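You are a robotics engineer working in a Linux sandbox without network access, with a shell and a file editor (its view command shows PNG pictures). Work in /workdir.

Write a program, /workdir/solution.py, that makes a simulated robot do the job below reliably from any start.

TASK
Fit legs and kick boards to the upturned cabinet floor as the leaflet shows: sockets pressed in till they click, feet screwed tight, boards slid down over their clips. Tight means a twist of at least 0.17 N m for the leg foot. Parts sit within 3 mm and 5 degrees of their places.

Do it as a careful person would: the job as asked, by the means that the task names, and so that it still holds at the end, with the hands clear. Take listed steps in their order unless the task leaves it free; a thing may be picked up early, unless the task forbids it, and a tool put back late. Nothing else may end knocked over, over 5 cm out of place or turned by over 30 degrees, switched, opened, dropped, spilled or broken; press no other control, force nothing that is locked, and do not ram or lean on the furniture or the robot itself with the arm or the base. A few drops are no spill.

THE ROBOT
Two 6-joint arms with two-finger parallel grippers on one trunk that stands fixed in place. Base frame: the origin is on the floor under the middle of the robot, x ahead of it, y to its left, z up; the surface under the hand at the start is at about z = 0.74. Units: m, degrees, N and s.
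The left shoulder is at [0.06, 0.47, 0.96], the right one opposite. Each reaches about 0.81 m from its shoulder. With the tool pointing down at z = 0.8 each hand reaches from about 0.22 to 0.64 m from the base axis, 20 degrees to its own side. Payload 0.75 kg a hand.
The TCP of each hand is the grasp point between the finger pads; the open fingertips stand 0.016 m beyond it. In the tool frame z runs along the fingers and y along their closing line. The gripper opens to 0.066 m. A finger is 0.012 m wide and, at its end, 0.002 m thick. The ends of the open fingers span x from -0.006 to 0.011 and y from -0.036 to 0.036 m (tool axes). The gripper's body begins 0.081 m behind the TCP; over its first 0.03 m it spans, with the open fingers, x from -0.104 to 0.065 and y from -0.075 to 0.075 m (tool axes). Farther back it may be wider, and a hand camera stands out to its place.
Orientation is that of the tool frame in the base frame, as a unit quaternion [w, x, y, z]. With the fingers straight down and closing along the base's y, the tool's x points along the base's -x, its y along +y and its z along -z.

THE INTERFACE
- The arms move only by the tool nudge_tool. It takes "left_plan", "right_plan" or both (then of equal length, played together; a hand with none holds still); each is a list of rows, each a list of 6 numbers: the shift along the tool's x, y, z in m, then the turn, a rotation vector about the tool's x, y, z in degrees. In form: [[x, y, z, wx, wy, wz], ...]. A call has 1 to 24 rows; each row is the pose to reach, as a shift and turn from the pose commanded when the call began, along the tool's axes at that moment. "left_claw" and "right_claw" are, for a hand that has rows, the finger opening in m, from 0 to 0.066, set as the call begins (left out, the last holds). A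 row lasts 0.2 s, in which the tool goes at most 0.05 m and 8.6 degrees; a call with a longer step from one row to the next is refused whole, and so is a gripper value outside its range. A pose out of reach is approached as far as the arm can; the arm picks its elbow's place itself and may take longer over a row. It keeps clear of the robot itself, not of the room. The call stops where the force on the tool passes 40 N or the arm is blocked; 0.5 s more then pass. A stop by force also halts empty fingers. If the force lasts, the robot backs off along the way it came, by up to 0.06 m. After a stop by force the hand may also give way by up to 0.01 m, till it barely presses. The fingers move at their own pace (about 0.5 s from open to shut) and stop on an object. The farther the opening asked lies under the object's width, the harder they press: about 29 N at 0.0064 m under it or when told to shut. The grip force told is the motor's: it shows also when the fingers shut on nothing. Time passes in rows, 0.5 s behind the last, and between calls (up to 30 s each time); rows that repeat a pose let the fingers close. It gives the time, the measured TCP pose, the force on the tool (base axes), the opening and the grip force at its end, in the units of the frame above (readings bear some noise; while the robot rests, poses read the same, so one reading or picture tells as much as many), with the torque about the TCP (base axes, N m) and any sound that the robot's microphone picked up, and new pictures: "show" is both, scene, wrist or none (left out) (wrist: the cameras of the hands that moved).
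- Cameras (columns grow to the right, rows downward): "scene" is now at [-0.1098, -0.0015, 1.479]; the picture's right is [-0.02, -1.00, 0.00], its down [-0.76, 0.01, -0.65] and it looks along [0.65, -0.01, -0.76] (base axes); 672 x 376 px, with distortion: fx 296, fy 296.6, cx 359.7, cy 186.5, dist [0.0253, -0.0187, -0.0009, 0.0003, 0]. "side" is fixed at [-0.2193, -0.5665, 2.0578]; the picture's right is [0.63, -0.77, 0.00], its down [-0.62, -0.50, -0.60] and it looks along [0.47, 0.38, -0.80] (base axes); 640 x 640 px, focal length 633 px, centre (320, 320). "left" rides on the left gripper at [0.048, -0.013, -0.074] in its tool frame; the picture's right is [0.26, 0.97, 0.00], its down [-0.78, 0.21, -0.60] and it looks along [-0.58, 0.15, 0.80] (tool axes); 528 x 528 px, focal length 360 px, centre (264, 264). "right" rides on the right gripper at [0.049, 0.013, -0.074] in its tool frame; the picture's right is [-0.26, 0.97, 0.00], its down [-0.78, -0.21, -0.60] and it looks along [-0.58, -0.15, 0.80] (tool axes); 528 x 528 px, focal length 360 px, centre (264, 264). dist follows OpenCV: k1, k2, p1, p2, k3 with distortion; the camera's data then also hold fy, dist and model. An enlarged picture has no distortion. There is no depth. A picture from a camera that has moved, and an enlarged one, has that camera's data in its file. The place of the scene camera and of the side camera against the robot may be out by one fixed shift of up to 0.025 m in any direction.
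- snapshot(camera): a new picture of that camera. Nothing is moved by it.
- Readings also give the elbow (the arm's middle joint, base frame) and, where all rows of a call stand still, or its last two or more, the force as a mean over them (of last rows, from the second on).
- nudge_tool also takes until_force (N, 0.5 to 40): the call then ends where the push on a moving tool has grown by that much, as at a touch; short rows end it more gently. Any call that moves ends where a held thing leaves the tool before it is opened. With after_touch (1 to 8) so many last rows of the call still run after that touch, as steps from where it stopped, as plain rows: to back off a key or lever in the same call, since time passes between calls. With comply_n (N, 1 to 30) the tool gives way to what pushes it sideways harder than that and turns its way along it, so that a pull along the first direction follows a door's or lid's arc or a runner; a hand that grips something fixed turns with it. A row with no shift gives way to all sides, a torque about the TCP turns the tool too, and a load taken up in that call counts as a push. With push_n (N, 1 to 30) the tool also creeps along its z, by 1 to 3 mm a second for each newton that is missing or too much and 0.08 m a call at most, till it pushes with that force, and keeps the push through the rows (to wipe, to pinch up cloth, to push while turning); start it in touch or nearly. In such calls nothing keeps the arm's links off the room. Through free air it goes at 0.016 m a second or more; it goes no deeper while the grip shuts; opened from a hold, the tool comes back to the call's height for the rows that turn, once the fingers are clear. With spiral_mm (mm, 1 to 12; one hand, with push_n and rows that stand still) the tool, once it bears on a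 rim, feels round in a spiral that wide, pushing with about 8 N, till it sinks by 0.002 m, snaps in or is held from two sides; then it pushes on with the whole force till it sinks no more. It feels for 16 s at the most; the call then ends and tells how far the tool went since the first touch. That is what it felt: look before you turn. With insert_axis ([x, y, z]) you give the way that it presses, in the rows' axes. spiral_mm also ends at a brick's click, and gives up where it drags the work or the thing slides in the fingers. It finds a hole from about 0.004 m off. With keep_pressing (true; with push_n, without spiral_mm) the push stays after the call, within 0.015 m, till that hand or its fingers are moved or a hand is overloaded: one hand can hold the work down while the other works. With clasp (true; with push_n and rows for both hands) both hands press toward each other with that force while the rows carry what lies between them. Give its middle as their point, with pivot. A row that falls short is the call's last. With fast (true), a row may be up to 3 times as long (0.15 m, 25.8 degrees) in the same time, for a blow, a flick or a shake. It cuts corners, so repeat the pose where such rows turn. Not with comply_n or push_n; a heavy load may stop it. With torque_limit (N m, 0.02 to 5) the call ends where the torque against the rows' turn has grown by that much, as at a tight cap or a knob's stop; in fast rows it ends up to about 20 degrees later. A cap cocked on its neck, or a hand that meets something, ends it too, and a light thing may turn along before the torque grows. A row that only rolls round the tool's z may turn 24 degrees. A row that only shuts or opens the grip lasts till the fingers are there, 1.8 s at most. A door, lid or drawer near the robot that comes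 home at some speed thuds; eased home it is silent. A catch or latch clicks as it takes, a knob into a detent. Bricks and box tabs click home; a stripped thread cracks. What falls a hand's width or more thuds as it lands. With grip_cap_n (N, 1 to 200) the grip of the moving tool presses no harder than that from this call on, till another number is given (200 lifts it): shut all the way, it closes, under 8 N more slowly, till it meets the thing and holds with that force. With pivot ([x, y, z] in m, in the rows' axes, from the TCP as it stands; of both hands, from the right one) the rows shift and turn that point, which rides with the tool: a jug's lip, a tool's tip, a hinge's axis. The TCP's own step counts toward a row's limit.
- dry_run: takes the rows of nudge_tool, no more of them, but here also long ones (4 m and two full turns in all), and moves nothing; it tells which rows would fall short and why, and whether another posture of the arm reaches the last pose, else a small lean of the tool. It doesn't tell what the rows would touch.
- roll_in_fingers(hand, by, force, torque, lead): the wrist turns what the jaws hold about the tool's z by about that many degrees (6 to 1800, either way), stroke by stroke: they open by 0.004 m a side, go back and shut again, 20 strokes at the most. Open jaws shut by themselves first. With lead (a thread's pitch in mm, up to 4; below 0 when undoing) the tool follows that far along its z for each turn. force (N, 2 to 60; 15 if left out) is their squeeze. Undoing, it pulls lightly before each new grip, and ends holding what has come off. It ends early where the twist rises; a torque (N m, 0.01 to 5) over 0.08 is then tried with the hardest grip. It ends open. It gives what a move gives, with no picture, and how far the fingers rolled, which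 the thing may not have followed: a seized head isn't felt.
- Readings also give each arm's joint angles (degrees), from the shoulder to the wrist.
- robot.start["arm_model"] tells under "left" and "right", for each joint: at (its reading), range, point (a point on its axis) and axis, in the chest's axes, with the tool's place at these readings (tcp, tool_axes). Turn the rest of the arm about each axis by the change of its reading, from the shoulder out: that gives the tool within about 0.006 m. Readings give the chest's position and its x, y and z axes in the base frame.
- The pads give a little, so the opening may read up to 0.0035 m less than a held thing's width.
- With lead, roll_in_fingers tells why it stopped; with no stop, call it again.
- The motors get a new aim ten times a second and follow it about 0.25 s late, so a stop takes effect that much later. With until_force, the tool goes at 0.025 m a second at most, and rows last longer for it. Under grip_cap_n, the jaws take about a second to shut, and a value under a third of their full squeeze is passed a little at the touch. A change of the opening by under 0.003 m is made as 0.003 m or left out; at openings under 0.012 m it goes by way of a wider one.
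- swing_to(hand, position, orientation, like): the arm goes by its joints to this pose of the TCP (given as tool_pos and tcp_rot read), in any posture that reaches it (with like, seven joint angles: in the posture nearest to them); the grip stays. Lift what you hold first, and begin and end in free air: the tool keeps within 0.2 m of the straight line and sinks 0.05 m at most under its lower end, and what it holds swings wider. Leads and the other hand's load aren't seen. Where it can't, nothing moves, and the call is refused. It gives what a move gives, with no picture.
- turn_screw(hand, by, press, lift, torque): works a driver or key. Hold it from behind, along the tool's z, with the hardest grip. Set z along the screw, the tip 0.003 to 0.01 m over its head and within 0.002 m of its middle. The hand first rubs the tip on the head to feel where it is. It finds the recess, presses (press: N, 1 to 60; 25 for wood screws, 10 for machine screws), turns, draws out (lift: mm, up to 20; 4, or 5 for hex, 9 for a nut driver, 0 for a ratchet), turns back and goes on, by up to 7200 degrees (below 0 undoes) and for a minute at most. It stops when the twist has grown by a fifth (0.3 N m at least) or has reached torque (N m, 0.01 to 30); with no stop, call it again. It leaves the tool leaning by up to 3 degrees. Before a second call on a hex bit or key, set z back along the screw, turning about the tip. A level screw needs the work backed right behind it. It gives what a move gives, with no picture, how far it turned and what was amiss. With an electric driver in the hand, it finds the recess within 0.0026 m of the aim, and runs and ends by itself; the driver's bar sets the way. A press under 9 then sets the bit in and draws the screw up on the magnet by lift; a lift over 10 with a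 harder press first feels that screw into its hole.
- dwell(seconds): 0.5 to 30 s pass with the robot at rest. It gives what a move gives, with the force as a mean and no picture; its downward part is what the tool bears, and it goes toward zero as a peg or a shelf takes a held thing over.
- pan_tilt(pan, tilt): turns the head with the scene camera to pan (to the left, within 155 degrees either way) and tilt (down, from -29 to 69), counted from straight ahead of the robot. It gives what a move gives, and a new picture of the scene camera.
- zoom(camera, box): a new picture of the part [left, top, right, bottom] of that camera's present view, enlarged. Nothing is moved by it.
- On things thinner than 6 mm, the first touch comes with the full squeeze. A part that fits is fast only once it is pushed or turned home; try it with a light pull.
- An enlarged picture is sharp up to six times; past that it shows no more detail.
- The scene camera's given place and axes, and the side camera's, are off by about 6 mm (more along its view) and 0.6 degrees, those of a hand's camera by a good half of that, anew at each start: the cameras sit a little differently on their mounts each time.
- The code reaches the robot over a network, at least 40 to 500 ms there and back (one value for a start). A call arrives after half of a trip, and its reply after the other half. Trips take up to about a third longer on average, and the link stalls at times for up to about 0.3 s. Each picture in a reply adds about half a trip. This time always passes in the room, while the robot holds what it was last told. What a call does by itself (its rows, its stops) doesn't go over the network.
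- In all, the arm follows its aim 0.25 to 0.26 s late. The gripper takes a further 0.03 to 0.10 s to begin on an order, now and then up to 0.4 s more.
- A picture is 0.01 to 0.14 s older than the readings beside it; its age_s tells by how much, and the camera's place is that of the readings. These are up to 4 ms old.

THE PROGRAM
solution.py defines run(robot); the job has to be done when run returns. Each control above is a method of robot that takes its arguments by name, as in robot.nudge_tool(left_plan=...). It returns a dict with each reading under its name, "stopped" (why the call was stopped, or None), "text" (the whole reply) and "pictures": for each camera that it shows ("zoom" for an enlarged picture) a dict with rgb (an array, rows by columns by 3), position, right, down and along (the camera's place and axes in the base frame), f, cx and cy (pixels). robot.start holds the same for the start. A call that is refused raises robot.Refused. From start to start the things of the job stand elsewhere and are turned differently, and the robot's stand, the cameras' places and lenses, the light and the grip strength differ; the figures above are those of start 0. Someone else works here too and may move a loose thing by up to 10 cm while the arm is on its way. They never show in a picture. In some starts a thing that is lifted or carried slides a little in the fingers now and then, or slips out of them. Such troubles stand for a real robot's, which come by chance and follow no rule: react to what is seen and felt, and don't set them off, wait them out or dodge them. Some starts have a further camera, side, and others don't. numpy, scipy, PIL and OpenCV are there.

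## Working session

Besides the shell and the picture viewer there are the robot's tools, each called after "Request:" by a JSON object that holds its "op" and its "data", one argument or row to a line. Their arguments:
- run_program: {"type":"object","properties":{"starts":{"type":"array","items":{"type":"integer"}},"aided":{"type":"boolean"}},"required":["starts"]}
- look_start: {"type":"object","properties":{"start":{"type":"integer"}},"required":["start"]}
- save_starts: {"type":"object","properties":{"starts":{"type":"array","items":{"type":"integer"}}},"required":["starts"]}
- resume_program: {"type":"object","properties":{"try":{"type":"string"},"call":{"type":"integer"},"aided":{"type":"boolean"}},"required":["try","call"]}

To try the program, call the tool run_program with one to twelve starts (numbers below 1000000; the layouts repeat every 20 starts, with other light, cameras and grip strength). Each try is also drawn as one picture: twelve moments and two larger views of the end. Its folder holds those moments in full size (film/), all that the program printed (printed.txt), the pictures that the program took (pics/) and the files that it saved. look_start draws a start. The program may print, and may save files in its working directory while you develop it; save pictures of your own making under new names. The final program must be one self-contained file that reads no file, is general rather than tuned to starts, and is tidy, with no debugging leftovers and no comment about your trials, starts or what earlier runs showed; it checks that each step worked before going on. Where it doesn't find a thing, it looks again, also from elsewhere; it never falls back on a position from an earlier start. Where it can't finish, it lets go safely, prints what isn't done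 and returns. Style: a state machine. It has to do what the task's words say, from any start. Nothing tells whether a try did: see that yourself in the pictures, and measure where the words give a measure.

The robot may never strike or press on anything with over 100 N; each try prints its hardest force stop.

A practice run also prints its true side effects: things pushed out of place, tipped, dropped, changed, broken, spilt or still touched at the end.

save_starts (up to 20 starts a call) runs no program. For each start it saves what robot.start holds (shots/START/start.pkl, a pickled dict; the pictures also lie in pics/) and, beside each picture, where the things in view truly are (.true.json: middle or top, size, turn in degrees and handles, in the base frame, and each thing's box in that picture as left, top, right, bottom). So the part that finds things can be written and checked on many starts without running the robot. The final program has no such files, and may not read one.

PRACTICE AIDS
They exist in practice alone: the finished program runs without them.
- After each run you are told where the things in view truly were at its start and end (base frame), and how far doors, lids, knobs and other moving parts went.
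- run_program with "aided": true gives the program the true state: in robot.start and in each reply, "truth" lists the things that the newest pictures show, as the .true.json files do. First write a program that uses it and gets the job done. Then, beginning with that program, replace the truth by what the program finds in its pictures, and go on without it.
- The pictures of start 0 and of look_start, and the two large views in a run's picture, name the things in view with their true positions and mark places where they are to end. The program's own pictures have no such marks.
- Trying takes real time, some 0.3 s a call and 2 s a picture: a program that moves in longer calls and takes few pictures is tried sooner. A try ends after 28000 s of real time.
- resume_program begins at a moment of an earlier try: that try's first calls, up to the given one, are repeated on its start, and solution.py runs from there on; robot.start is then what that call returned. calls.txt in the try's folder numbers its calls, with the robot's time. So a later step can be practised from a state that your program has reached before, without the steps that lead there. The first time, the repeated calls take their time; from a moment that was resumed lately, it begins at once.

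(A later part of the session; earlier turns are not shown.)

```bash
cd /workdir && cat src/p8*
```

```text
# ---------------------------------------------------------------- skills

ROOM = 30 * MM
PITCH = 3 * MM
TIGHT_TWIST = 0.33
FINE_BLURS = 1.5, 1.0, 0.5, 0.3, 0.2
STAGGER = 13 * MM
SLACKEST = 1.2, 0.3
SNAP_FORCES = 12, 18, 24, 29, 34


class Hand(Arm):
    """An arm at work among the things on the bench.

    Fine moves steer the load, whose pose in the tool is the hold, or else the bare tool.
    The nose is the point of it that matters most.
    """

    def __init__(self, robot, side):
        super().__init__(robot, side)
        self.world = self.load = self.width = None
        self.hold, self.nose = np.eye(4), PAD
        self.bias, self.parked = np.zeros(6), False

    # Moving about

    def room(self, path):
        """The clearance of the hand and its load in each of these postures."""
        tools = self.tool_at(path)
        gaps = arm_clearance(self.world, self, tools, self.opening, [self.load], most=ROOM)
        if self.load:
            points = apply(tools @ self.hold, self.load.kind.skin)
            gaps = np.minimum(gaps, clearance(self.world, points, [self.load], most=ROOM))
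        return gaps

    def crowding(self, path):
        if np.isnan(path).any():
            return np.inf
        gaps = self.room(path)
        return np.mean((1 - gaps / ROOM) ** 4) + 10 * (gaps < 3 * MM).sum()

    def ascent(self, joints, height):
        """The freest way up from a posture."""
        tool = self.tool_at(joints)
        rises = np.linspace(0, 1, 7)[:, None] * (height - tool[2, 3])
        if rises[-1] < 5 * MM:
            return joints[None]
        inward = (self.shoulder - tool[:3, 3]) * [1, 1, 0]
        ways = [self.solve(np.array([pose(rise * (UP + lean * unit(inward))) @ tool for rise in rises]), SLACK)
                for lean in (0, 0.3, 0.7, 1.2)]
        ways.append(joints - rises / np.linalg.norm(inward) * [0, 1, 0, 0, 0, 0])
        return ways[np.argmin([self.crowding(way) + 0.01 * k for k, way in enumerate(ways)])]

    def travel(self, goal, claw=None):
        """Go to a posture over the top of everything."""
        if np.isnan(goal).any():
            raise Trouble(f"the {self.side} arm cannot reach that far")
        options, self.parked = [], False
        for height in (0.88, 0.93, 0.99, 1.06):
            up, down = self.ascent(self.joints, height), self.ascent(goal, height)
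            tucked = [np.r_[way[-1, 0], self.rest[1:3], 0, self.rest[4], way[-1, 5]] for way in (up, down)]
            for via in ([], tucked[1:], tucked):
                corners = np.array([up[-1], *via, down[-1]])
                crowding = self.crowding(np.linspace(corners[:-1], corners[1:], 14).reshape(-1, 6)) * len(corners)
                options.append((crowding + 0.002 * len(options), [*up[1:], *np.repeat(corners, 2, 0), *down[-2::-1]]))
                if crowding < 0.002:
                    break
            if min(option[0] for option in options) < 0.02:
                break
        self.follow(min(options, key=lambda option: option[0])[1], claw)

    def lift(self, height=0.04):
        """Go straight up as far as the arm reaches, and with a load till that is out of what it stands in."""
        if self.load:
            self.load.frame = self.frame
            tops = [thing.corners[:, 2].max() for thing in self.world.touching(self.load) if thing.kind is not CARDS]
            height = max(height, max(tops, default=0) + 0.012 - self.load.corners[:, 2].min())
        path = self.solve(np.array([raised(self.tool, rise) for rise in np.arange(6 * MM, height + 3 * MM, 6 * MM)]), SLACK)
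        self.follow([self.joints, *itertools.takewhile(lambda joints: np.isfinite(joints[0]), path)])

    def park(self):
        if not self.parked:
            self.travel(self.rest)
            self.swing(self.rest)
            self.parked = True

    def grasp(self, claw):
        self.send([self.aim] * 4, claw)

    # Fine moves

    @property
    def frame(self):
        return self.tool @ self.hold

    def postures(self, frames):
        joints = self.solve(np.asarray(frames) @ inverse(self.hold), SLACK)
        if np.isnan(joints).any():
            raise Trouble(f"the {self.side} arm cannot reach that far")
        return joints

    def stroke(self, frame, distances, way=-1, force=0.0, along=UP):
        """Aims that lead through these distances from a pose, going away (1) or toward it (-1)."""
        joints = self.postures([pose(distance * along) @ frame for distance in (*distances, distances[-1] + 5 * MM)])
        rates = joints[-1] - joints[-2]
        self.sense = way * np.sign(rates) * (abs(rates) > 0.075 * DEG)
        return [one + self.lead(one, self.sense) + self.bias + self.yield_to(one, -force * along, self.tip(frame))
                for one in joints[:-1]]

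    def glide(self, frames):
        """Aims that lead smoothly through these poses."""
        joints = self.postures(frames)
        senses = np.clip(np.gradient(joints, axis=0) / (0.6 * DEG), -1, 1)
        return [one + self.lead(one, sense) + self.bias for one, sense in zip(joints, senses)]

    def tip(self, frame):
        return apply(frame, self.nose[None])[0]

    def offset(self, frame):
        """How far the nose lies and is turned from where this pose would have it."""
        return np.r_[self.tip(self.frame) - self.tip(frame), pose_step(self.frame @ inverse(frame))[3:]]

    def sunk(self, frame):
        return -self.offset(frame)[2]

    def astray(self, frame, by=4 * MM):
        return np.linalg.norm(self.offset(frame)[:2]) > by

    def under(self, frame):
        """This pose, moved level to where the nose now is."""
        return pose(self.offset(frame)[:3] * [1, 1, 0]) @ frame

    def learn(self, frame, gain):
        errors = np.nan_to_num(self.solve(frame @ inverse(self.hold), SLACK) - self.joints)
        self.bias = np.clip(self.bias + gain * errors, -2 * DEG, 2 * DEG)

    def learn_line(self, frame, gain):
        """Learn from the nose's level offset and turn alone."""
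        offset = self.offset(frame)
        self.learn(pose(-offset[:3] * [1, 1, 0]) @ spun(self.frame, self.tip(self.frame), turn("z", -offset[5] / DEG)), gain)

    def line_up(self, frame, distance, within, tries, along=UP):
        """Dip toward a pose again and again, learning where to aim, till the nose stops on its line."""
        goal = pose(distance * along) @ frame
        for _ in range(tries):
            self.send(self.stroke(goal, [8 * MM] * 2, 1, along=along)
                      + self.stroke(goal, np.array([7, 5.5, 4, 2.5, 1, 0, 0, 0]) * MM, along=along))
            offset, first = self.offset(goal), not self.bias.any()
            lever = self.load.kind.shape.high[0] if self.load else 0.02
            aligned = np.linalg.norm([*np.cross(offset[:3], along), offset[:3] @ along / 3, offset[5] * lever]) < within
            self.learn(goal, 0.9 if first else 0.3 if aligned else 0.5)
            if aligned:
                break

    # Taking and leaving

    def sight(self, thing):
        """Measure a resting thing from close by, trying the poses in which it looks alike from afar."""
        kind, shape, world = thing.kind, thing.kind.shape, self.world
        view, others = self.look(thing.corners, 20 * MM), screens(world.things, thing)
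        guesses = [thing.frame]
        if kind in (CLIPS, TRIMS, POSTS):
            quarters = kind is not POSTS and kind.upright(thing.frame)
            guesses += turned(shape, thing.frame, (90, 180, 270) if quarters else (180,) * (not kind.upright(thing.frame)))
        if kind in (FEET, *BOARDS) and kind.upright(thing.frame) and not world.on_floor(thing):
            guesses.append(raised(thing.frame, 2 * BENCH_Z + POCKET - 2 * thing.corners[:, 2].min()))
        step = 1.5 * MM / np.linalg.norm((thing.corners - thing.middle)[:, :2], axis=1).max() / DEG
        found = [locate(shape, view, turned(shape, guess, np.arange(-4, 5) * step), disc(15 * MM, 1.2 * MM), LEVEL, others, 2)
                 for guess in guesses]
        leaning = [fit_leaning(shape, frame, view, others) for frame, share in found if share > 0.2]
        frame, share = max(found + [(frame, share - 0.07) for frame, share in leaning], key=lambda one: one[1])
        if share < 0.36:
            world.things.remove(thing)
            world.phantoms.append(thing)
            raise Trouble(f"a {kind.name} is not where it was")
        if kind is FEET:
            frame = frame @ turn("z", -pose_step(inverse(thing.frame) @ frame)[5] / DEG)
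        thing.frame = frame

    def approach(self, pick):
        """Hover over a thing and measure it; whether it lies as the pick supposes."""
        before = pick.thing.frame
        self.travel(self.solve(backed(before @ pick.approach, HOVER)), pick.opening)
        self.sight(pick.thing)
        return (np.array(gap(before, pick.thing.frame)) < (6 * MM, 6 * DEG)).all()

    def take(self, pick):
        """Close on a thing from the hover above it."""
        goal = pick.thing.frame @ pick.approach
        self.bias, back = np.zeros(6), unit(UP - goal[:3, 2])
        self.line_up(goal, 22 * MM, 2.5 * MM, 3, back)
        self.send(self.stroke(goal, np.array([17, 12, 8, 5, 3, 1.5, 0, 0, 0]) * MM, along=back))
        if np.linalg.norm(self.offset(goal)[:3] * [1, 1, 0.7]) > 2.2 * MM:
            self.learn(goal, 0.6)
            self.line_up(goal, 0, 2.2 * MM, 2, back)
        self.grasp(0)
        if abs(self.opening + 0.6 * MM - pick.width) > 3 * MM:
            self.grasp(pick.opening)
            raise Trouble(f"the fingers did not close on the {pick.thing.kind.name}")
        self.load, self.width, self.nose = pick.thing, pick.width, np.zeros(3)
        self.load.seat, self.load.fast = None, False
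        self.hold = step_pose(pose_step(inverse(self.tool) @ goal) * [1, 0, 1, 0, 1, 0]) @ inverse(pick.grip)

    def unload(self):
        thing, self.load.frame = self.load, self.frame
        self.load, self.hold, self.nose = None, np.eye(4), PAD
        return thing

    def check_load(self):
        if self.load and self.opening < self.width - 6 * MM:
            lost = self.unload()
            self.world.things.remove(lost)
            raise Trouble(f"a {lost.kind.name} slipped out of the fingers")

    def measure_load(self):
        """Find how the load lies in the fingers, between which it may slide and swivel."""
        self.check_load()
        shape, tool, frame = self.load.kind.shape, self.tool, self.frame
        view, pad = self.look(apply(frame, shape.corners)), apply(tool, PAD[None])[0]
        tool, frame = self.tool, self.frame
        shifts = disc(12 * MM, 1.2 * MM)[:, [0, 2, 1]] @ tool[:3, :3].T
        merit, found, share = -np.inf, frame, 0.0
        for angles in (range(-9, 10, 3), [*range(-36, -9, 3), *range(12, 37, 3)]):
            for angle in angles if share < 0.55 else ():
                guess = spun(frame, pad, step_pose(np.r_[0, 0, 0, tool[:3, 1] * angle * DEG]))
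                fit = locate(shape, view, [guess], shifts, FREE, tries=2, blurs=FINE_BLURS)
                moved = pose_step(pose(-PAD) @ inverse(tool) @ fit[0] @ inverse(self.hold) @ pose(PAD))
                doubt = abs(moved) @ [4, 15, 3, 0.3, 0.15, 0.3 * (self.load.kind is not FEET)]
                if fit[1] - doubt > merit:
                    merit, (found, share) = fit[1] - doubt, fit
        if share < 0.33:
            raise Trouble(f"the {self.load.kind.name} was not made out in the fingers")
        self.hold, self.load.frame = inverse(tool) @ found, found

    def feel_load(self):
        """Check the load after a touch; a long one swivels easily and is measured again."""
        if self.load.kind in (*BOARDS, TRIMS):
            self.measure_load()
        self.check_load()

    def let_go(self):
        """Open the fingers and draw them up from the load."""
        self.unload()
        self.grasp(self.width + 10 * MM)
        self.lift(0.035)

    def set_down(self, frame):
        """Stand the load on a free spot."""
        thing, self.nose = self.load, np.zeros(3)
        self.travel(self.postures(raised(frame, 0.03)))
        self.check_load()
        with contextlib.suppress(Trouble):
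            self.measure_load()
        self.bias = np.zeros(6)
        self.line_up(frame, 5 * MM, 2.5 * MM, 2)
        self.send(self.stroke(frame, np.array([3.5, 2, 0.5, -1, -2.5, -2.5]) * MM))
        self.let_go()
        thing.frame, thing.score = frame, 0.6

    def abandon(self):
        """Lower the load onto whatever is under it, and let go."""
        height = apply(self.frame, self.load.kind.shape.corners)[:, 2].min() - BENCH_Z
        with contextlib.suppress(Trouble):
            self.send(self.stroke(self.frame, -np.linspace(0, height, 20)), until_force=6)
        self.let_go()

    def withdraw(self):
        """Get clear of whatever the hand is at; a load that does not come up with it is let go."""
        with contextlib.suppress(Trouble):
            self.check_load()
        if not self.load:
            self.send([self.aim] * 4, self.opening + 8 * MM, grip_cap_n=200)
            return self.lift()
        try:
            self.lift()
        except Trouble:
            self.let_go()

    # Fitting

    def viewpoint(self, entry, guide, mouth):
        """A posture near the entry in which the hand's camera sees most of a guide's mouth past the load."""
        if self.load.kind in BOARDS:
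            moves = np.array(list(itertools.product(range(-100, 101, 25), (-20, -40, -60, -90, 30), (16, 30, 75)))) * MM
            moves = moves @ entry[:3, :3].T
        else:
            moves = np.array(list(itertools.product(*[(0, -20, 20, -45, 45)] * 2, (16, 30)))) * MM
        tools = np.array([pose(move) @ entry for move in moves]) @ inverse(self.hold)
        joints = self.solve(tools)
        room = self.room(np.nan_to_num(joints))
        merits = -4 * np.linalg.norm(moves, axis=1) - 5 * (room < 3 * MM) - np.maximum(0.6 - room / (20 * MM), 0)
        merits[np.isnan(joints[:, 0])] = -np.inf
        for k in np.flatnonzero(merits > merits.max() - 1):
            view = self.view_from(tools[k], self.opening)
            points = apply(guide.frame, guide.kind.shape.outline(apply(inverse(guide.frame), view.eye[None])[0])[1])
            points = points[np.linalg.norm(points - mouth, axis=1) < (0.025 if guide.kind is CLIPS else 0.045)]
            others = [(self.load.kind.shape, tools[k] @ self.hold, MM)]
            others += screens(self.world.all(FEET, POSTS), guide) * (guide.kind is CLIPS)
            merits[k] += view.clear(points, others).sum() / max(1, len(points))
        return joints[merits.argmax()]

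    def measure_guide(self, guide, mouth):
        """How a guide is moved from where it should stand; a hidden clip is taken to be where its post holds it."""
        view = self.look(mouth + CORNERS * 0.035 - 0.01 * UP)
        shape, others = guide.kind.shape, screens(self.world.things, guide)
        frames = turned(shape, guide.frame, (-3, 0, 3) if guide.kind is CLIPS else (0,))
        frame, share = locate(shape, view, frames, disc(5 * MM, 1.2 * MM), FREE if guide.kind is POSTS else UPRIGHT,
                              others, blurs=FINE_BLURS[1:])
        if share < 0.25 and guide.kind is not CLIPS:
            raise Trouble(f"the {guide.kind.name} was not made out past the {self.load.kind.name}")
        return np.eye(4) if share < 0.25 else frame @ inverse(guide.frame)

    def survey_seat(self, seat):
        """Measure the load and its guides; give the load's pose at the entry that suits them best, and their mouths."""
        start = raised(self.world.home(seat), seat.depth)
        rates, errors, mouths = [], [], []
        for guide in self.world.guides(seat):
            mouth = self.world.mouth(seat, guide)
            self.travel(self.viewpoint(start, guide, mouth))
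            self.measure_load()
            moved = self.measure_guide(guide, mouth)
            mouths.append((mouth, apply(moved, mouth[None])[0]))
            firm = guide.frame[None, :2, 1] if guide.kind in BOARDS else np.eye(2)
            rates += [*firm @ np.c_[np.eye(2), np.cross(UP, mouth - start[:3, 3])[:2]], [0, 0, 0.02]]
            errors += [*firm @ (mouths[-1][1] - mouth)[:2], 0.02 * heading(moved)]
        if not mouths:
            raise Trouble(f"there is nothing to hold the {seat.kind.name}")
        x, y, angle = np.linalg.lstsq(rates, errors)[0]
        rise = np.mean([seen[2] - planned[2] for planned, seen in mouths])
        entry = shift(x, y, rise) @ spun(start, start[:3, 3], turn("z", angle / DEG))
        return entry, [(apply(inverse(start), planned[None])[0] * [1, 1, 0], seen) for planned, seen in mouths]

    def peck(self, entry):
        """Dip the nose into its guide, and aim better where it lands beside it; whether it went in."""
        self.send(self.stroke(entry, [8 * MM] * 2, 1) + self.stroke(entry, np.arange(7, -5, -1.5) * MM)
                  + self.stroke(entry, [-5.5 * MM] * 3, force=1.0))
        self.feel_load()
        if 1.5 * MM < self.sunk(entry) <= 4.5 * MM and not self.astray(entry):
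            self.send(self.stroke(self.under(entry), np.array([-1.5, -3, -4, -4, -4]) * MM - self.sunk(entry), force=3.0))
            self.feel_load()
        if self.sunk(entry) > 4.5 * MM and not self.astray(entry):
            return True
        self.learn_line(entry, 0.5)
        return False

    def probe(self, entry, reach):
        """Peck at an entry, and then round about it; give the pose at which the nose went in, or None."""
        spokes = [shift()] * 3 + [shift(reach * np.cos(angle), reach * np.sin(angle)) for angle in np.arange(5) * 0.8 * np.pi]
        return next((spoke @ entry for spoke in spokes if self.peck(spoke @ entry)), None)

    def thread_rails(self, seat, entry, mouths, reach):
        """Bring a board in from the side and its rails over their clips in turn; give its pose at the second, or None."""
        options = []
        for (early, first), (late, second) in (mouths, mouths[::-1]):
            roll = max(STAGGER - (first[2] - second[2]), 0) / (early[0] - late[0]) / DEG
            rolled = entry @ turn("y", roll)
            cost = strain(self, raised(rolled, 0.02) @ inverse(self.hold)) + (roll / 2) ** 2
            options.append((cost, rolled, ((early, first), (late, second))))
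        _, rolled, order = min(options, key=lambda option: option[0])
        for number, (self.nose, mouth) in enumerate(order):
            stage = pose(mouth - self.tip(rolled)) @ rolled
            if number == 0:
                self.send(self.stroke(stage @ seat.aside(6, 20), [12 * MM] * 3))
                self.line_up(stage @ seat.aside(3, 6), 3 * MM, 2.5 * MM, 3)
                self.line_up(stage, 3 * MM, 1.5 * MM, 3)
            found = self.probe(stage, reach)
            if found is None:
                return None
        return pose(self.tip(found) - self.tip(entry)) @ entry

    def touch_boards(self, entry):
        """Set the leaning trim's tips on the boards; give the entry at the height that is felt."""
        rim = leaning(entry, -4.5, 0)
        self.line_up(rim, 5 * MM, 2 * MM, 3)
        self.send(self.stroke(rim, np.r_[3.5:-6:-1.5, -5.5, -5.5] * MM))
        self.feel_load()
        entry = raised(entry, -self.sunk(rim))
        self.send(self.stroke(rim, np.array([0, 4, 8, 8]) * MM, 1))
        return entry

    def spread_boards(self, entry, pull):
        """Draw the boards' tops apart with the leaning trim's inner walls; whether it then sinks between them."""
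        start, end, upright_bias = leaning(entry, 6, 2.3), leaning(entry, -pull, 4), self.bias
        ramp = self.tip(start) - self.tip(end)
        self.line_up(raised(end, 12 * MM), 6 * MM, 1.2 * MM, 4, unit(ramp))
        self.send(self.stroke(start, np.array([12, 12, 8, 5, 2.5, 1]) * MM)
                  + self.stroke(end, np.r_[1:0:11j, 0, 0] * np.linalg.norm(ramp), along=unit(ramp)))
        self.bias = upright_bias
        self.send(self.stroke(end, np.array([0, -1.5, -3, -4, -4, -4]) * MM, force=1.5))
        return self.sunk(end) > 2 * MM

    def hook_trim(self, entry, pull):
        """Bring the trim over the boards' ends leaning, and right it on the way down; give its entry, or None."""
        self.nose = TRIM_TIPS
        self.send(self.glide([leaning(entry, -4.5, -14, lean) for lean in np.linspace(0, TRIM_LEAN, 5)]))
        for _ in range(3):
            entry = self.touch_boards(entry)
            if self.spread_boards(entry, pull):
                shares = np.r_[0:1:13j, 1, 1]
                self.send(self.glide([leaning(entry, -pull + (pull - 3) * share, 8 + 3 * share + 8 * share ** 3,
                                              TRIM_LEAN * (1 - share)) for share in shares]))
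                self.feel_load()
                return leaning(entry, -1, 0, 0) if self.sunk(entry) > 10 * MM else None
            self.send(self.stroke(leaning(entry, -pull, 0), np.array([-2, 2, 8, 8]) * MM, 1))
            self.feel_load()
        return None

    def enter(self, seat):
        """Bring the load into its guides, searching wider each time; give its pose at their mouths."""
        self.bias = np.zeros(6)
        for reach, pull in ((0.7 * MM, 4.5), (1.3 * MM, 5.5), (1.9 * MM, 6.5)):
            entry, mouths = self.survey_seat(seat)
            if seat.kind in BOARDS:
                found = self.thread_rails(seat, entry, mouths, reach)
            elif seat.kind is TRIMS:
                found = self.hook_trim(entry, pull)
            else:
                self.line_up(entry, 3 * MM, 1.5 * MM, 3)
                found = self.probe(entry, reach)
            if found is not None:
                return found
            self.send(self.stroke(entry, np.linspace(-self.sunk(entry), 10 * MM, 6), 1)
                      + self.stroke(entry @ seat.aside(6, 20), [10 * MM] * 2, 1))
        raise Trouble(f"the {seat.kind.name} would not go in")

    def slide(self, entry, depth, steered=False):
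        """Go down along a guide, pushing harder only where it sticks; whether the depth was reached.

        If steered, the hand holds to the line within the guide's play.
        """
        step = (12 if steered else 20) * MM
        while self.sunk(entry) < depth - 2.5 * MM:
            before = self.sunk(entry)
            self.learn_line(entry, 0.4 * steered)
            for force in (0, 4, 9):
                heights = -np.linspace(self.sunk(entry), min(before + step, depth), 7)
                self.send(self.stroke(entry, np.r_[heights, heights[-1]], force=force))
                if self.astray(entry, 6 * MM):
                    raise Trouble("the hand was pushed off its line")
                if self.sunk(entry) > min(before + 0.4 * step, depth - 2.5 * MM):
                    break
            else:
                return False
        return True

    def clicked(self):
        return "snap" in self.heard or "click" in self.heard

    def press(self, entry, depth, forces):
        """Press home, harder and harder till there is a click; give the depth that was reached."""
        line = self.under(entry)
        with contextlib.suppress(Trouble):
            for force in itertools.takewhile(lambda _: not self.clicked(), forces):
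                self.send(self.stroke(line, [-depth] * 3, force=force))
        reached = self.sunk(entry)
        self.send(self.stroke(self.frame, [0] * 2))
        return reached

    def fit(self, seat, twin):
        """Set the load into a seat, turned by one of its symmetries."""
        self.heard, self.hold = "", self.hold @ inverse(twin)
        self.lower(seat, self.enter(seat) @ seat.aside(*SLACKEST))

    def reseat(self, pick):
        """Lift a board a little on its clips, and set it down where it leaves room for the trim."""
        board, seat = pick.thing, pick.thing.seat
        move = inverse(board.frame) @ self.world.home(seat) @ seat.aside(*SLACKEST)
        board.shifts += 1
        self.approach(pick)
        goal = board.frame @ move
        self.take(pick)
        self.send(self.stroke(self.under(goal), np.linspace(3 * MM, 16 * MM, 6), 1))
        self.lower(seat, goal)

    def lower(self, seat, entry):
        """Take the load down its guides along the line of this pose, and leave it in its seat."""
        entry = raised(entry, max(-self.sunk(entry), 0))
        depth, short = entry[2, 3] - self.world.berth(seat)[2, 3], 0.0
        if seat.kind is SOCKETS:
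            self.press(entry, depth, SNAP_FORCES)
            if not self.clicked():
                raise Trouble("the socket did not click")
        else:
            steered = seat.kind in (*BOARDS, TRIMS)
            if not self.slide(entry, depth, steered):
                self.measure_load()
                ledge = self.sunk(entry)
                if ledge < depth - 6 * MM and self.probe(raised(entry, -ledge), 0.8 * MM) is not None:
                    self.slide(entry, depth, steered)
            short = depth - (self.sunk(entry) if seat.kind is TRIMS else self.press(entry, depth, (3,)))
            if short > (40 if seat.kind is TRIMS else 3.5) * MM:
                raise Trouble(f"the {seat.kind.name} stuck on its way down")
        self.check_load()
        thing = self.load
        thing.seat, thing.fast = seat, seat.kind is SOCKETS
        try:
            self.let_go()
        finally:
            thing.frame = raised(self.world.berth(seat), short * (seat.kind is TRIMS))

    # Making fast

    def gauge(self, thing, least=0.3):
        """Measure how far above its seat a thing stands; NaN if it does not show there."""
        shape, home = thing.kind.shape, self.world.home(thing.seat)
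        view, others = self.look(np.r_[thing.corners, apply(home, shape.corners)], 12 * MM), screens(self.world.things, thing)
        heights = np.arange(-2 * MM, max(thing.frame[2, 3] - home[2, 3], thing.seat.short) + 8 * MM, 1.2 * MM)
        shifts = (disc(2.5 * MM, 1.2 * MM)[:, None] + np.outer(heights, UP)).reshape(-1, 3)
        frame, share = locate(shape, view, [home], shifts, UPRIGHT, others, 4, slack=(3 * MM, 3 * DEG))
        offset = frame[:3, 3] - home[:3, 3]
        if share < least or np.linalg.norm(offset[:2]) > 4 * MM:
            return np.nan
        thing.frame = raised(home, max(offset[2], 0))
        return offset[2]

    def tamp(self, thing, tool):
        """Push a thing down with the shut fingertips, and feel and see that it is home."""
        depth = thing.frame[2, 3] - self.world.home(thing.seat)[2, 3]
        self.travel(self.postures(raised(tool, 0.03)), 0)
        self.bias, self.heard = np.zeros(6), ""
        self.line_up(tool, 6 * MM, 2 * MM, 2)
        self.slide(tool, depth)
        felt = abs(self.press(tool, depth, SNAP_FORCES if thing.kind is SOCKETS else (5, 10)) - depth) < 3.5 * MM
        self.lift()
        self.grasp(OPEN)
        rise = self.gauge(thing)
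        if not (felt if np.isnan(rise) else rise < 2 * MM):
            raise Trouble(f"the {thing.kind.name} is not home")

    def turn_wheel(self, tools, squeeze):
        """Pinch a wheel so lightly that it can slip, turn it, and come back open; give the twist at the end."""
        stride = 2 if tilt_of(tools[0]) < 11 and len(tools) > 12 else 1
        aims, twist = self.glide(tools)[::stride], 0.0
        with contextlib.suppress(Trouble):
            self.send(aims[:1] * 6 + aims + aims[-1:] * 2, 0, grip_cap_n=squeeze, fast=stride > 1)
            twist = self.moment[2]
        reached = abs(self.postures(tools) - self.joints).sum(1).argmin()
        back = self.glide(tools[::-1])[len(tools) - 1 - reached::2 * stride] + self.glide(tools[[0, 0]])
        self.send([self.aim] * 3 + back, OPEN, grip_cap_n=200, fast=True)
        self.learn(tools[0], 0.3)
        return twist

    def screw(self, foot, sweep):
        """Wind a foot down with a light pinch, and tighten it with a firm one."""
        home, swept = pose(wheel_of(self.world.home(foot.seat))), SWEEP_STEP * np.arange(len(sweep))
        hovers = raised(pose(wheel_of(foot.frame)) @ sweep, 0.03)
        first = (strain(self, hovers) + swept / 360).argmin()
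        self.travel(self.postures(hovers[first]), OPEN)
        self.bias, lowest, idle, squeeze = np.zeros(6), np.inf, 0, 12
        while idle < 900 + 2 * swept[-1]:
            rise = self.gauge(foot)
            if np.isnan(rise):
                raise Trouble("the foot was not made out on its post")
            tools = raised(home @ sweep, np.maximum(rise - swept / 360 * PITCH, 0))
            if lowest == np.inf:
                descent = self.stroke(tools[first], np.array([20, 12, 6, 3, 0, 0]) * MM)
                self.send(descent + self.glide(tools[[*range(first, 0, -1), 0, 0]]))
            lowest, idle = (rise, 0) if rise < lowest - 0.7 * MM else (lowest, idle + max(swept[-1], 120))
            twist = max(self.turn_wheel(tools[:7], squeeze) for _ in range(2)) if rise < 1.2 * MM or idle > 350 else 0
            if twist > TIGHT_TWIST and rise < 2.5 * MM:
                return self.lift()
            if twist > TIGHT_TWIST / 2:
                squeeze, idle = min(squeeze + 2, 24), idle - swept[-1] / 2
            else:
                self.turn_wheel(tools, 7 if idle > 350 else 4)
        raise Trouble("the foot would not screw down")
```

```bash
cd /workdir && cat src/p7*
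```

```text
# ---------------------------------------------------------------- planning

PAD = np.array([2.5, 0.0, 8.0]) * MM
HOVER = 0.05
NEVER = 1e3
HOPELESS = 100.0
SKEWS = (-12, 12, -22, 22, -32, 32)
REGRIP = 4.0
SWEEP_STEP = 5
X, Y = np.eye(3)[:2]

# Where a kind can be pinched: point and width in millimetres, closing line, and extra cost.
# Only the pinches that cost less than 1 are good enough for fitting.
PINCHES = {
    SOCKETS: [((0, 0, 30.5), 40.6, Y, 0), ((11, 0, 32), 40.6, Y, 1.2), ((-11, 0, 32), 40.6, Y, 1.2), ((0, 0, 13.5), 53.4, Y, 2)],
    POSTS: [((0, 0, 58), 29.4, Y, 0), ((0, 0, 70), 29.4, Y, 0.5), ((0, 0, 40), 29.4, Y, 1), ((0, 0, 18), 29.4, Y, 1.2),
            ((6, 0, 73), 29.4, Y, 1.5), ((-6, 0, 73), 29.4, Y, 1.5)],
    CLIPS: [((0, 0, 10.5), 37.4, Y, 0), ((8, 0, 10.5), 53.3, X, 0.7), ((11, 0, 9), 37.4, Y, 1.2), ((-11, 0, 9), 37.4, Y, 1.2)],
    FEET: [((0, 0, 32), 48.2, Y, 0), ((0, 0, 12), 20, Y, 2)],
    TRIMS: [((3.3, 9.6, 85), 27.8, X, 0), ((9.6, 3.3, 85), 27.8, Y, 0), ((3.3, 9.6, 60), 27.8, X, 1), ((9.6, 3.3, 60), 27.8, Y, 1)],
    **{kind: [((0, -8, 70), 16, Y, 0), ((0, -8, 78), 16, Y, 0.4), ((-20, -8, 71), 16, Y, 0.3), ((20, -8, 71), 16, Y, 0.3),
              ((0, -8, 20), 16, Y, 2)] + [((rail, y, z), 26.8, X, 3) for y in (7.5, 9) for z in (45, 60)]
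       for kind, rail in zip(BOARDS, (-70, 57.5))}}

# Where the shut fingertips push a part down, in millimetres.
CROWNS = {SOCKETS: (17.7, 0, 40), POSTS: (12, 12, 80), CLIPS: (27, 0, 11), TRIMS: (-1.5, -1.5, 90)}
FINGERTIP = np.array([2.5, 0.0, 16.0]) * MM

# The trim goes on leaning, so that the tips of its inner walls are lowest.
TRIM_TIPS = np.array([13.9, 13.9, 0.0]) * MM
TRIM_LEAN = 20


def skin(corners, spacing):
    """Points spread over a convex solid's surface."""
    shares = np.random.default_rng(0).dirichlet([0.4] * 3, 300)
    points = np.concatenate([corners, *(shares @ corners[face] for face in ConvexHull(corners).simplices)])
    return points[np.unique(points // spacing, axis=0, return_index=True)[1]]


@functools.cache
def hand_skin(sign):
    """Points on a shut hand, and the way each moves as it opens."""
    parts = [(skin(corners, spacing * MM), side) for side in (-1, 1) for corners, spacing in zip(finger(side, 0), (6, 15))]
    parts += [(skin(corners, 19 * MM), 0) for corners in hand_body(sign)]
    return np.concatenate([points for points, _ in parts]), np.concatenate([np.full(len(points), side) for points, side in parts])


def hand_points(sign, tools, openings):
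    points, sides = hand_skin(sign)
    points = points + np.multiply.outer(np.multiply.outer(np.broadcast_to(openings, len(tools)), sides / 2), Y)
    return apply(tools, points)


def tilt_of(tools):
    return np.arccos(np.clip(-tools[..., 2, 2], -1, 1)) / DEG


def backed(tools, distance):
    """Tool poses drawn back, half upward and half along the fingers."""
    out = np.array(tools)
    out[..., :3, 3] += distance * unit(UP - tools[..., :3, 2])
    return out


def leaning(trim, inward, depth, lean=TRIM_LEAN):
    """A trim's pose, leant toward the legs about its tips; these are moved by millimetres across each board and down."""
    tips = TRIM_TIPS + np.array([inward, inward, -depth]) * MM
    return trim @ pose(tips) @ step_pose(np.r_[0, 0, 0, unit(Y - X) * lean * DEG]) @ pose(-TRIM_TIPS)


@functools.cache
def grips_of(kind):
    """The tool's poses in a part's frame, with the width and the cost of each grip."""
    both_ways = not any(np.allclose(twin, turn("z", 180)) for twin in kind.twins)
    rows = [(pose(np.array(point) * MM) @ turn("z", 90 * line[0] + flip) @ turn("y", angle) @ TOOL_DOWN @ pose(-PAD), width * MM, cost)
            for point, width, line, cost in PINCHES[kind] for flip in (0, 180)[:1 + both_ways]
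            for angle in np.r_[-70:71:5, 80:281:10]]
    tools, widths, costs = map(np.array, zip(*rows))
    gaps = kind.shape.distance(hand_points(1, tools, widths + 2 * MM)) - np.where(hand_skin(1)[1], 0, 5 * MM)
    free = gaps.min(1) > 0
    return tools[free], widths[free], costs[free]


def vagueness(arm, kind, grip, width):
    """How far a part may lie off along its x in this grip, for all that the hand's camera shows of it."""
    trace = Trace(arm.view_from(grip, width), kind.shape, np.eye(4), MM)
    if len(trace.index) < 6:
        return np.inf
    rates = np.array([trace.misses(step_pose(1e-5 * step)) for step in np.eye(6)]) / 1e-5
    return np.sqrt(np.linalg.inv(rates @ rates.T + np.eye(6))[0, 0])


def opening_for(width):
    return np.minimum(width + 14 * MM, OPEN)


def strain(arm, tools):
    """How awkward these tool poses are for an arm."""
    joints, wrist_ahead = arm.solve(tools) / DEG, tools[..., 0, 3] - HAND_LENGTH * tools[..., 0, 2]
    near_limits = np.stack([(joints[..., 1] - 58) / 7, (40 - joints[..., 2]) / 13, (joints[..., 2] - 140) / 10,
                            (abs(joints[..., 3]) - 100) / 50, (24 - joints[..., 4]) / 10, (joints[..., 4] - 108) / 10,
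                            (abs(joints[..., 5]) - 145) / 20, (0.18 - wrist_ahead) / 0.03])
    cost = (np.maximum(near_limits, 0) ** 2).sum(0) + (tilt_of(tools) / 45) ** 2 + (joints[..., 5] / 250) ** 2
    return np.nan_to_num(cost, nan=NEVER)


def clearance(world, points, ignore=(), mates=(), most=20 * MM):
    """For each set of points (sets, points, 3), its least distance from the bench and the things on it."""
    gaps = np.minimum(points[..., 2].min(1) - BENCH_Z + 5 * MM, most)
    things = [(thing, thing.corners) for thing in world.things if thing not in ignore]
    for tall in (False, True):
        group = [(thing, corners) for thing, corners in things if (thing.kind is CARDS) == tall]
        owners, which = np.nonzero(points[..., 2] < max([corners[:, 2].max() for _, corners in group], default=0) + most)
        low = points[owners, which]
        for thing, corners in group:
            near = np.flatnonzero(abs(low[:, 1] - thing.middle[1]) < np.ptp(corners[:, 1]) / 2 + 2 * most)
            near = near[((low[near] > corners.min(0) - most) & (low[near] < corners.max(0) + most)).all(1)]
            np.minimum.at(gaps, owners[near], thing.distance(low[near]) + 6 * MM * (thing in mates))
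    return gaps


def arm_clearance(world, arm, tools, openings, ignore=(), mates=(), most=20 * MM):
    """The same for a hand and its forearm."""
    gaps = []
    for k in range(0, len(tools), 1000):
        some = tools[k:k + 1000]
        links = chain(arm.shoulder, np.nan_to_num(arm.solve(some)))[1]
        forearm = links[:, 3:4] + (links[:, 2:3] - links[:, 3:4]) * np.linspace(0, 0.7, 12)[:, None] - 0.04 * UP
        hand = hand_points(arm.sign, some, np.broadcast_to(openings, len(tools))[k:k + 1000])
        hand[:, hand_skin(arm.sign)[1] == 0, 2] -= 5 * MM
        gaps.append(clearance(world, np.concatenate([hand, forearm], 1), ignore, mates, most))
    return np.concatenate(gaps or [[]])


def reach_costs(world, arm, stations, openings, ignore=(), mates=()):
    """The cost of working at the first of these tool poses and passing through the others."""
    costs = strain(arm, stations[0])
    openings = np.broadcast_to(openings, costs.shape)
    for tools in stations[1:]:
        fine = costs < NEVER
        costs[fine] = np.maximum(costs[fine], strain(arm, tools[fine]))
    gaps = np.full(len(costs), 20 * MM)
    for tools in stations:
        fine = (costs < NEVER) & (gaps > 2 * MM)
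        gaps[fine] = np.minimum(gaps[fine], arm_clearance(world, arm, tools[fine], openings[fine], ignore, mates))
    return np.where(gaps > 2 * MM, costs + (np.maximum(11 * MM - gaps, 0) / (4.5 * MM)) ** 2, NEVER)


def around(point, tilts, angles, tip):
    """Tool poses that bring a point of the tool to a point, leaning and turned by these angles."""
    return np.array([pose(point) @ turn("z", angle) @ turn("y", tilt) @ TOOL_DOWN @ pose(-tip) for tilt in tilts for angle in angles])


def wheel_of(frame):
    return apply(frame, 32 * MM * UP[None])[0]


def free_turn(world, arm, tools, foot):
    """For each pose in a sequence, through how many of the next ones the open hand can go on."""
    fine = reach_costs(world, arm, [tools, raised(tools, -foot.seat.short)], OPEN, [foot]) - (tilt_of(tools) / 45) ** 2 < 2.2
    fine[1:] &= abs(np.diff(np.nan_to_num(arm.solve(tools)), axis=0)).max(1) < 25 * DEG
    stops = np.r_[np.flatnonzero(~fine), len(tools)]
    return stops[np.searchsorted(stops, np.arange(len(tools)))] - np.arange(len(tools))


def best_sweep(world, arms, foot):
    """The arm with the longest clockwise sweep about a foot's wheel, and the sweep's poses about the origin."""
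    wheel, options = pose(wheel_of(world.home(foot.seat)) + foot.seat.short * UP), []
    for arm, tilt in itertools.product(arms, range(-60, 61, 5)):
        tools = around((0, 0, 0), [tilt], np.arange(360, -360, -SWEEP_STEP), PAD - 3 * MM * UP)
        runs = free_turn(world, arm, wheel @ tools, foot)
        options.append((runs.max() * (1 - abs(tilt) / 150), arm, tools[runs.argmax():][:runs.max()]))
    _, arm, sweep = max(options, key=lambda option: option[0])
    if len(sweep) < 4:
        raise Trouble("no hand can turn the foot")
    return arm, sweep


def best_push(world, arms, thing):
    """The arm and the tool's pose that best set the shut fingertips on top of a part."""
    crown = apply(thing.frame, np.array([CROWNS[thing.kind]]) * MM)[0]
    tools = around(crown, range(-60, 61, 10), range(0, 360, 15), FINGERTIP)
    stations = [tools, raised(tools, world.home(thing.seat)[2, 3] - thing.frame[2, 3]), raised(tools, 0.03)]
    mates = [other for other in world.things if other.seat]
    costs = np.array([reach_costs(world, arm, stations, 0, [thing], mates) for arm in arms])
    if costs.min() >= NEVER:
        raise Trouble(f"no hand can push the {thing.kind.name} down")
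    which, where = np.unravel_index(costs.argmin(), costs.shape)
    return arms[which], tools[where]


def best_lookout(world, arms, thing):
    """The arm and the posture that best hold the open hand's camera over a thing."""
    tools = around(np.r_[thing.middle[:2], thing.corners[:, 2].max() + 0.03], range(-50, 51, 10), range(0, 360, 30), FINGERTIP)
    costs = np.array([reach_costs(world, arm, [tools], OPEN) for arm in arms])
    which, where = np.unravel_index(costs.argmin(), costs.shape)
    return arms[which], arms[which].solve(tools[where])


@dataclass
class Pick:
    """A way to take a thing up: the tool's pose in the thing's frame before the fingers shut, and after."""
    cost: float
    thing: Thing
    arm: Arm
    approach: np.ndarray
    grip: np.ndarray
    index: int
    width: float
    opening: float


class Routes:
    """The cheapest ways to bring parts of one kind to a seat, if need be by setting them down in between."""

    def __init__(self, world, arms, seat):
        self.world, self.arms, self.seat, self.kind = world, arms, seat, seat.kind
        self.grips, self.widths, self.extra = grips_of(self.kind)
        self.twins = np.array(self.kind.twins)
        self.spots = self.onward = None

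    def values(self):
        """For each arm and grip, the cost of the rest of the way."""
        values, exact = np.full((len(self.arms), len(self.grips)), NEVER), self.extra < 1
        for row, arm in zip(values, self.arms):
            row[exact] = self.fitting_costs(arm, self.grips[exact], self.widths[exact], self.world.loose(self.kind)).min(0)
        return values

    def fitting_costs(self, arm, grips, widths, ignore):
        """For each twin of the seat and each grip, the cost of fitting the part."""
        world, home = self.world, self.world.home(self.seat)
        tools = (home @ self.twins[:, None] @ grips).reshape(-1, 4, 4)
        low = raised(tools, self.seat.short)
        stations = [low, raised(tools, self.seat.depth + 0.015), raised(low, 0.015), raised(low, 0.035)]
        if self.kind is TRIMS:
            stations.append(leaning(raised(home, self.seat.depth), 6, -12) @ inverse(home) @ tools)
        mates = [thing for thing in world.touching(Thing(self.kind, home)) if thing.seat] + [world.panel]
        costs = reach_costs(world, arm, stations, np.tile(widths + 8 * MM, len(self.twins)), ignore, mates)
        costs = 1.5 * costs + world.mishaps(arm, low)
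        for k in np.flatnonzero(costs < NEVER) if self.kind in BOARDS else ():
            costs[k] += min(vagueness(arm, self.kind, grips[k], widths[k]) / (0.6 * MM), 3) ** 2
        return np.where(tilt_of(tools) < 68, costs, NEVER).reshape(len(self.twins), -1)

    def table_costs(self, arm, frames, grips, openings, ignore, mates=(), thorough=True):
        """For parts that rest in these poses, the cost of each twin of each grip."""
        tools = frames[:, None, None] @ self.twins[:, None] @ grips
        costs, steep = np.full(tools.shape[:3], NEVER), tilt_of(tools) < 76
        tools, openings = tools[steep], np.broadcast_to(openings, steep.shape)[steep]
        stations = [tools] + [backed(tools, 0.3 * HOVER), backed(tools, HOVER), raised(tools, 0.03)] * thorough
        costs[steep] = reach_costs(self.world, arm, stations, openings, ignore, [self.world.panel, *mates])
        costs[steep] += self.world.mishaps(arm, tools)
        return costs

    def free_spots(self, rests, ignore, use_floor, count=36):
        """Poses in which a part can be set down with room around it."""
        world = self.world
        ticks = [np.arange(low + 0.03, high - 0.03, 0.012) for low, high in world.bench.T]
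        places = np.stack(np.meshgrid(*ticks, [BENCH_Z]), -1).reshape(-1, 3)
        places = places[world.panel.covers(places, -0.028) & use_floor | ~world.panel.covers(places, 0.03)]
        places += UP * world.support(self.kind, places)[:, None]
        room = np.minimum.reduce([thing.distance(places + 0.01 * UP) for thing in world.things[1:] if thing not in ignore])
        merit = np.minimum(room, 0.08) - 0.2 * np.linalg.norm(places[:, :2] - (0.32, 0), axis=1)
        merit[(room < 0.032) | (places[:, 0] > 0.62)] = -np.inf
        spots = []
        while count and merit.max() > -np.inf:
            place, count = places[merit.argmax()], count - 1
            merit[np.linalg.norm(places - place, axis=1) < 0.05] = -np.inf
            spots += [pose(place) @ turn("z", angle) @ rest for rest in rests
                      for angle in np.arange(0, self.kind.span(rest) - 8, 15)]
        spots = np.reshape(spots, (-1, 4, 4))
        points = apply(spots, self.kind.skin)
        sound = ((points[..., :2] > world.bench[0]) & (points[..., :2] < world.bench[1])).all((1, 2))
        sound &= world.panel.covers(points).all(1) | ~world.panel.covers(points, 8 * MM).any(1)
        points[..., 2] += 0.015
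        return spots[sound & (clearance(world, points, (*ignore, world.panel)) > 0.014)]

    def add_detours(self, things, use_floor=True):
        """Work out, backward from the seat, what it costs to go on from each free spot."""
        rests = self.kind.rests[:1] if self.kind.upright(things[0].frame) else self.kind.rests
        ignore = things if len(things) == 1 else ()
        self.spots = self.free_spots(rests, ignore, use_floor)
        usual = np.flatnonzero((self.extra < 1) | (len(rests) > 1))
        costs = np.array([self.table_costs(arm, self.spots, self.grips[usual], opening_for(self.widths[usual]), ignore,
                                           thorough=False).min(1) for arm in self.arms]) + self.extra[usual]
        for _ in range(3):
            self.onward = np.minimum(REGRIP + (0.5 * costs + self.values[:, None, usual]).min((0, 2)), NEVER / 5)
            self.values[:, usual] = np.minimum(self.values[:, usual], (0.5 * costs + self.onward[:, None]).min(1, initial=NEVER))

    def set_down(self, arm, grip, width, thing):
        """The cost of going on by way of a free spot, and the part's pose there."""
        if self.spots is None:
            self.add_detours([thing])
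        costs = self.table_costs(arm, self.spots, grip[None], min(width + 10 * MM, OPEN), [thing])[..., 0]
        costs = 0.5 * costs + self.onward[:, None]
        if not costs.size or costs.min() > NEVER / 2:
            return NEVER, None
        spot, twin = np.unravel_index(costs.argmin(), costs.shape)
        return costs.min(), self.spots[spot] @ self.twins[twin]

    def picks(self, things, skews=(0,)):
        """The ways to take these things up; a skewed grip lets the part turn in the closing fingers."""
        for thing, skew, arm in itertools.product(things, skews, self.arms):
            frame = spun(thing.frame, thing.middle, turn("z", skew))
            widths = self.widths * (1 + 0.7 * abs(np.sin(skew * DEG)))
            mates = [other for other in self.world.touching(thing) if other.seat]
            for openings, tight in ((opening_for(widths), 0), (np.minimum(widths + 8 * MM, OPEN), 1)):
                costs = self.table_costs(arm, frame[None], self.grips, openings, [thing], mates)[0]
                for k in np.flatnonzero((costs.min(0) < NEVER) & (openings - widths > 6 * MM)):
                    grip = self.twins[costs[:, k].argmin()] @ self.grips[k]
                    cost = costs[:, k].min() + self.extra[k] + tight + (skew / 13) ** 2
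                    yield Pick(cost, thing, arm, inverse(thing.frame) @ frame @ grip, grip, k, self.widths[k], openings[k])

    def ease(self, thing):
        return min((pick.cost for pick in self.picks([thing])), default=NEVER)

    def best_pick(self, things):
        """The first move of the cheapest way for any of these things, with the whole way's cost."""
        picks = list(self.picks(things))
        ways = [(pick.cost + self.values[self.arms.index(pick.arm), pick.index], pick) for pick in picks]
        cost, best = min(ways, key=lambda way: way[0], default=(NEVER, None))
        for upright in (True, False):
            group = [thing for thing in things if self.kind.upright(thing.frame) == upright]
            if group and cost > (REGRIP + 3 if upright or len(group) == len(things) else HOPELESS):
                self.add_detours(group)
                cost, best = self.best_detour([pick for pick in picks if pick.thing in group], cost, best)
                if cost > 2 * REGRIP + 3:
                    cost, best = self.best_detour(self.picks(group, SKEWS), cost, best)
        return cost, best

    def best_detour(self, picks, cost=NEVER, best=None):
        """The cheapest of these picks by way of a free spot, if it beats the best so far."""
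        for pick in sorted(picks, key=lambda pick: pick.cost)[:60]:
            if pick.cost + self.onward.min(initial=NEVER) < cost:
                whole = pick.cost + self.set_down(pick.arm, pick.grip, pick.width, pick.thing)[0]
                if whole < cost:
                    cost, best = whole, pick
        return cost, best
```

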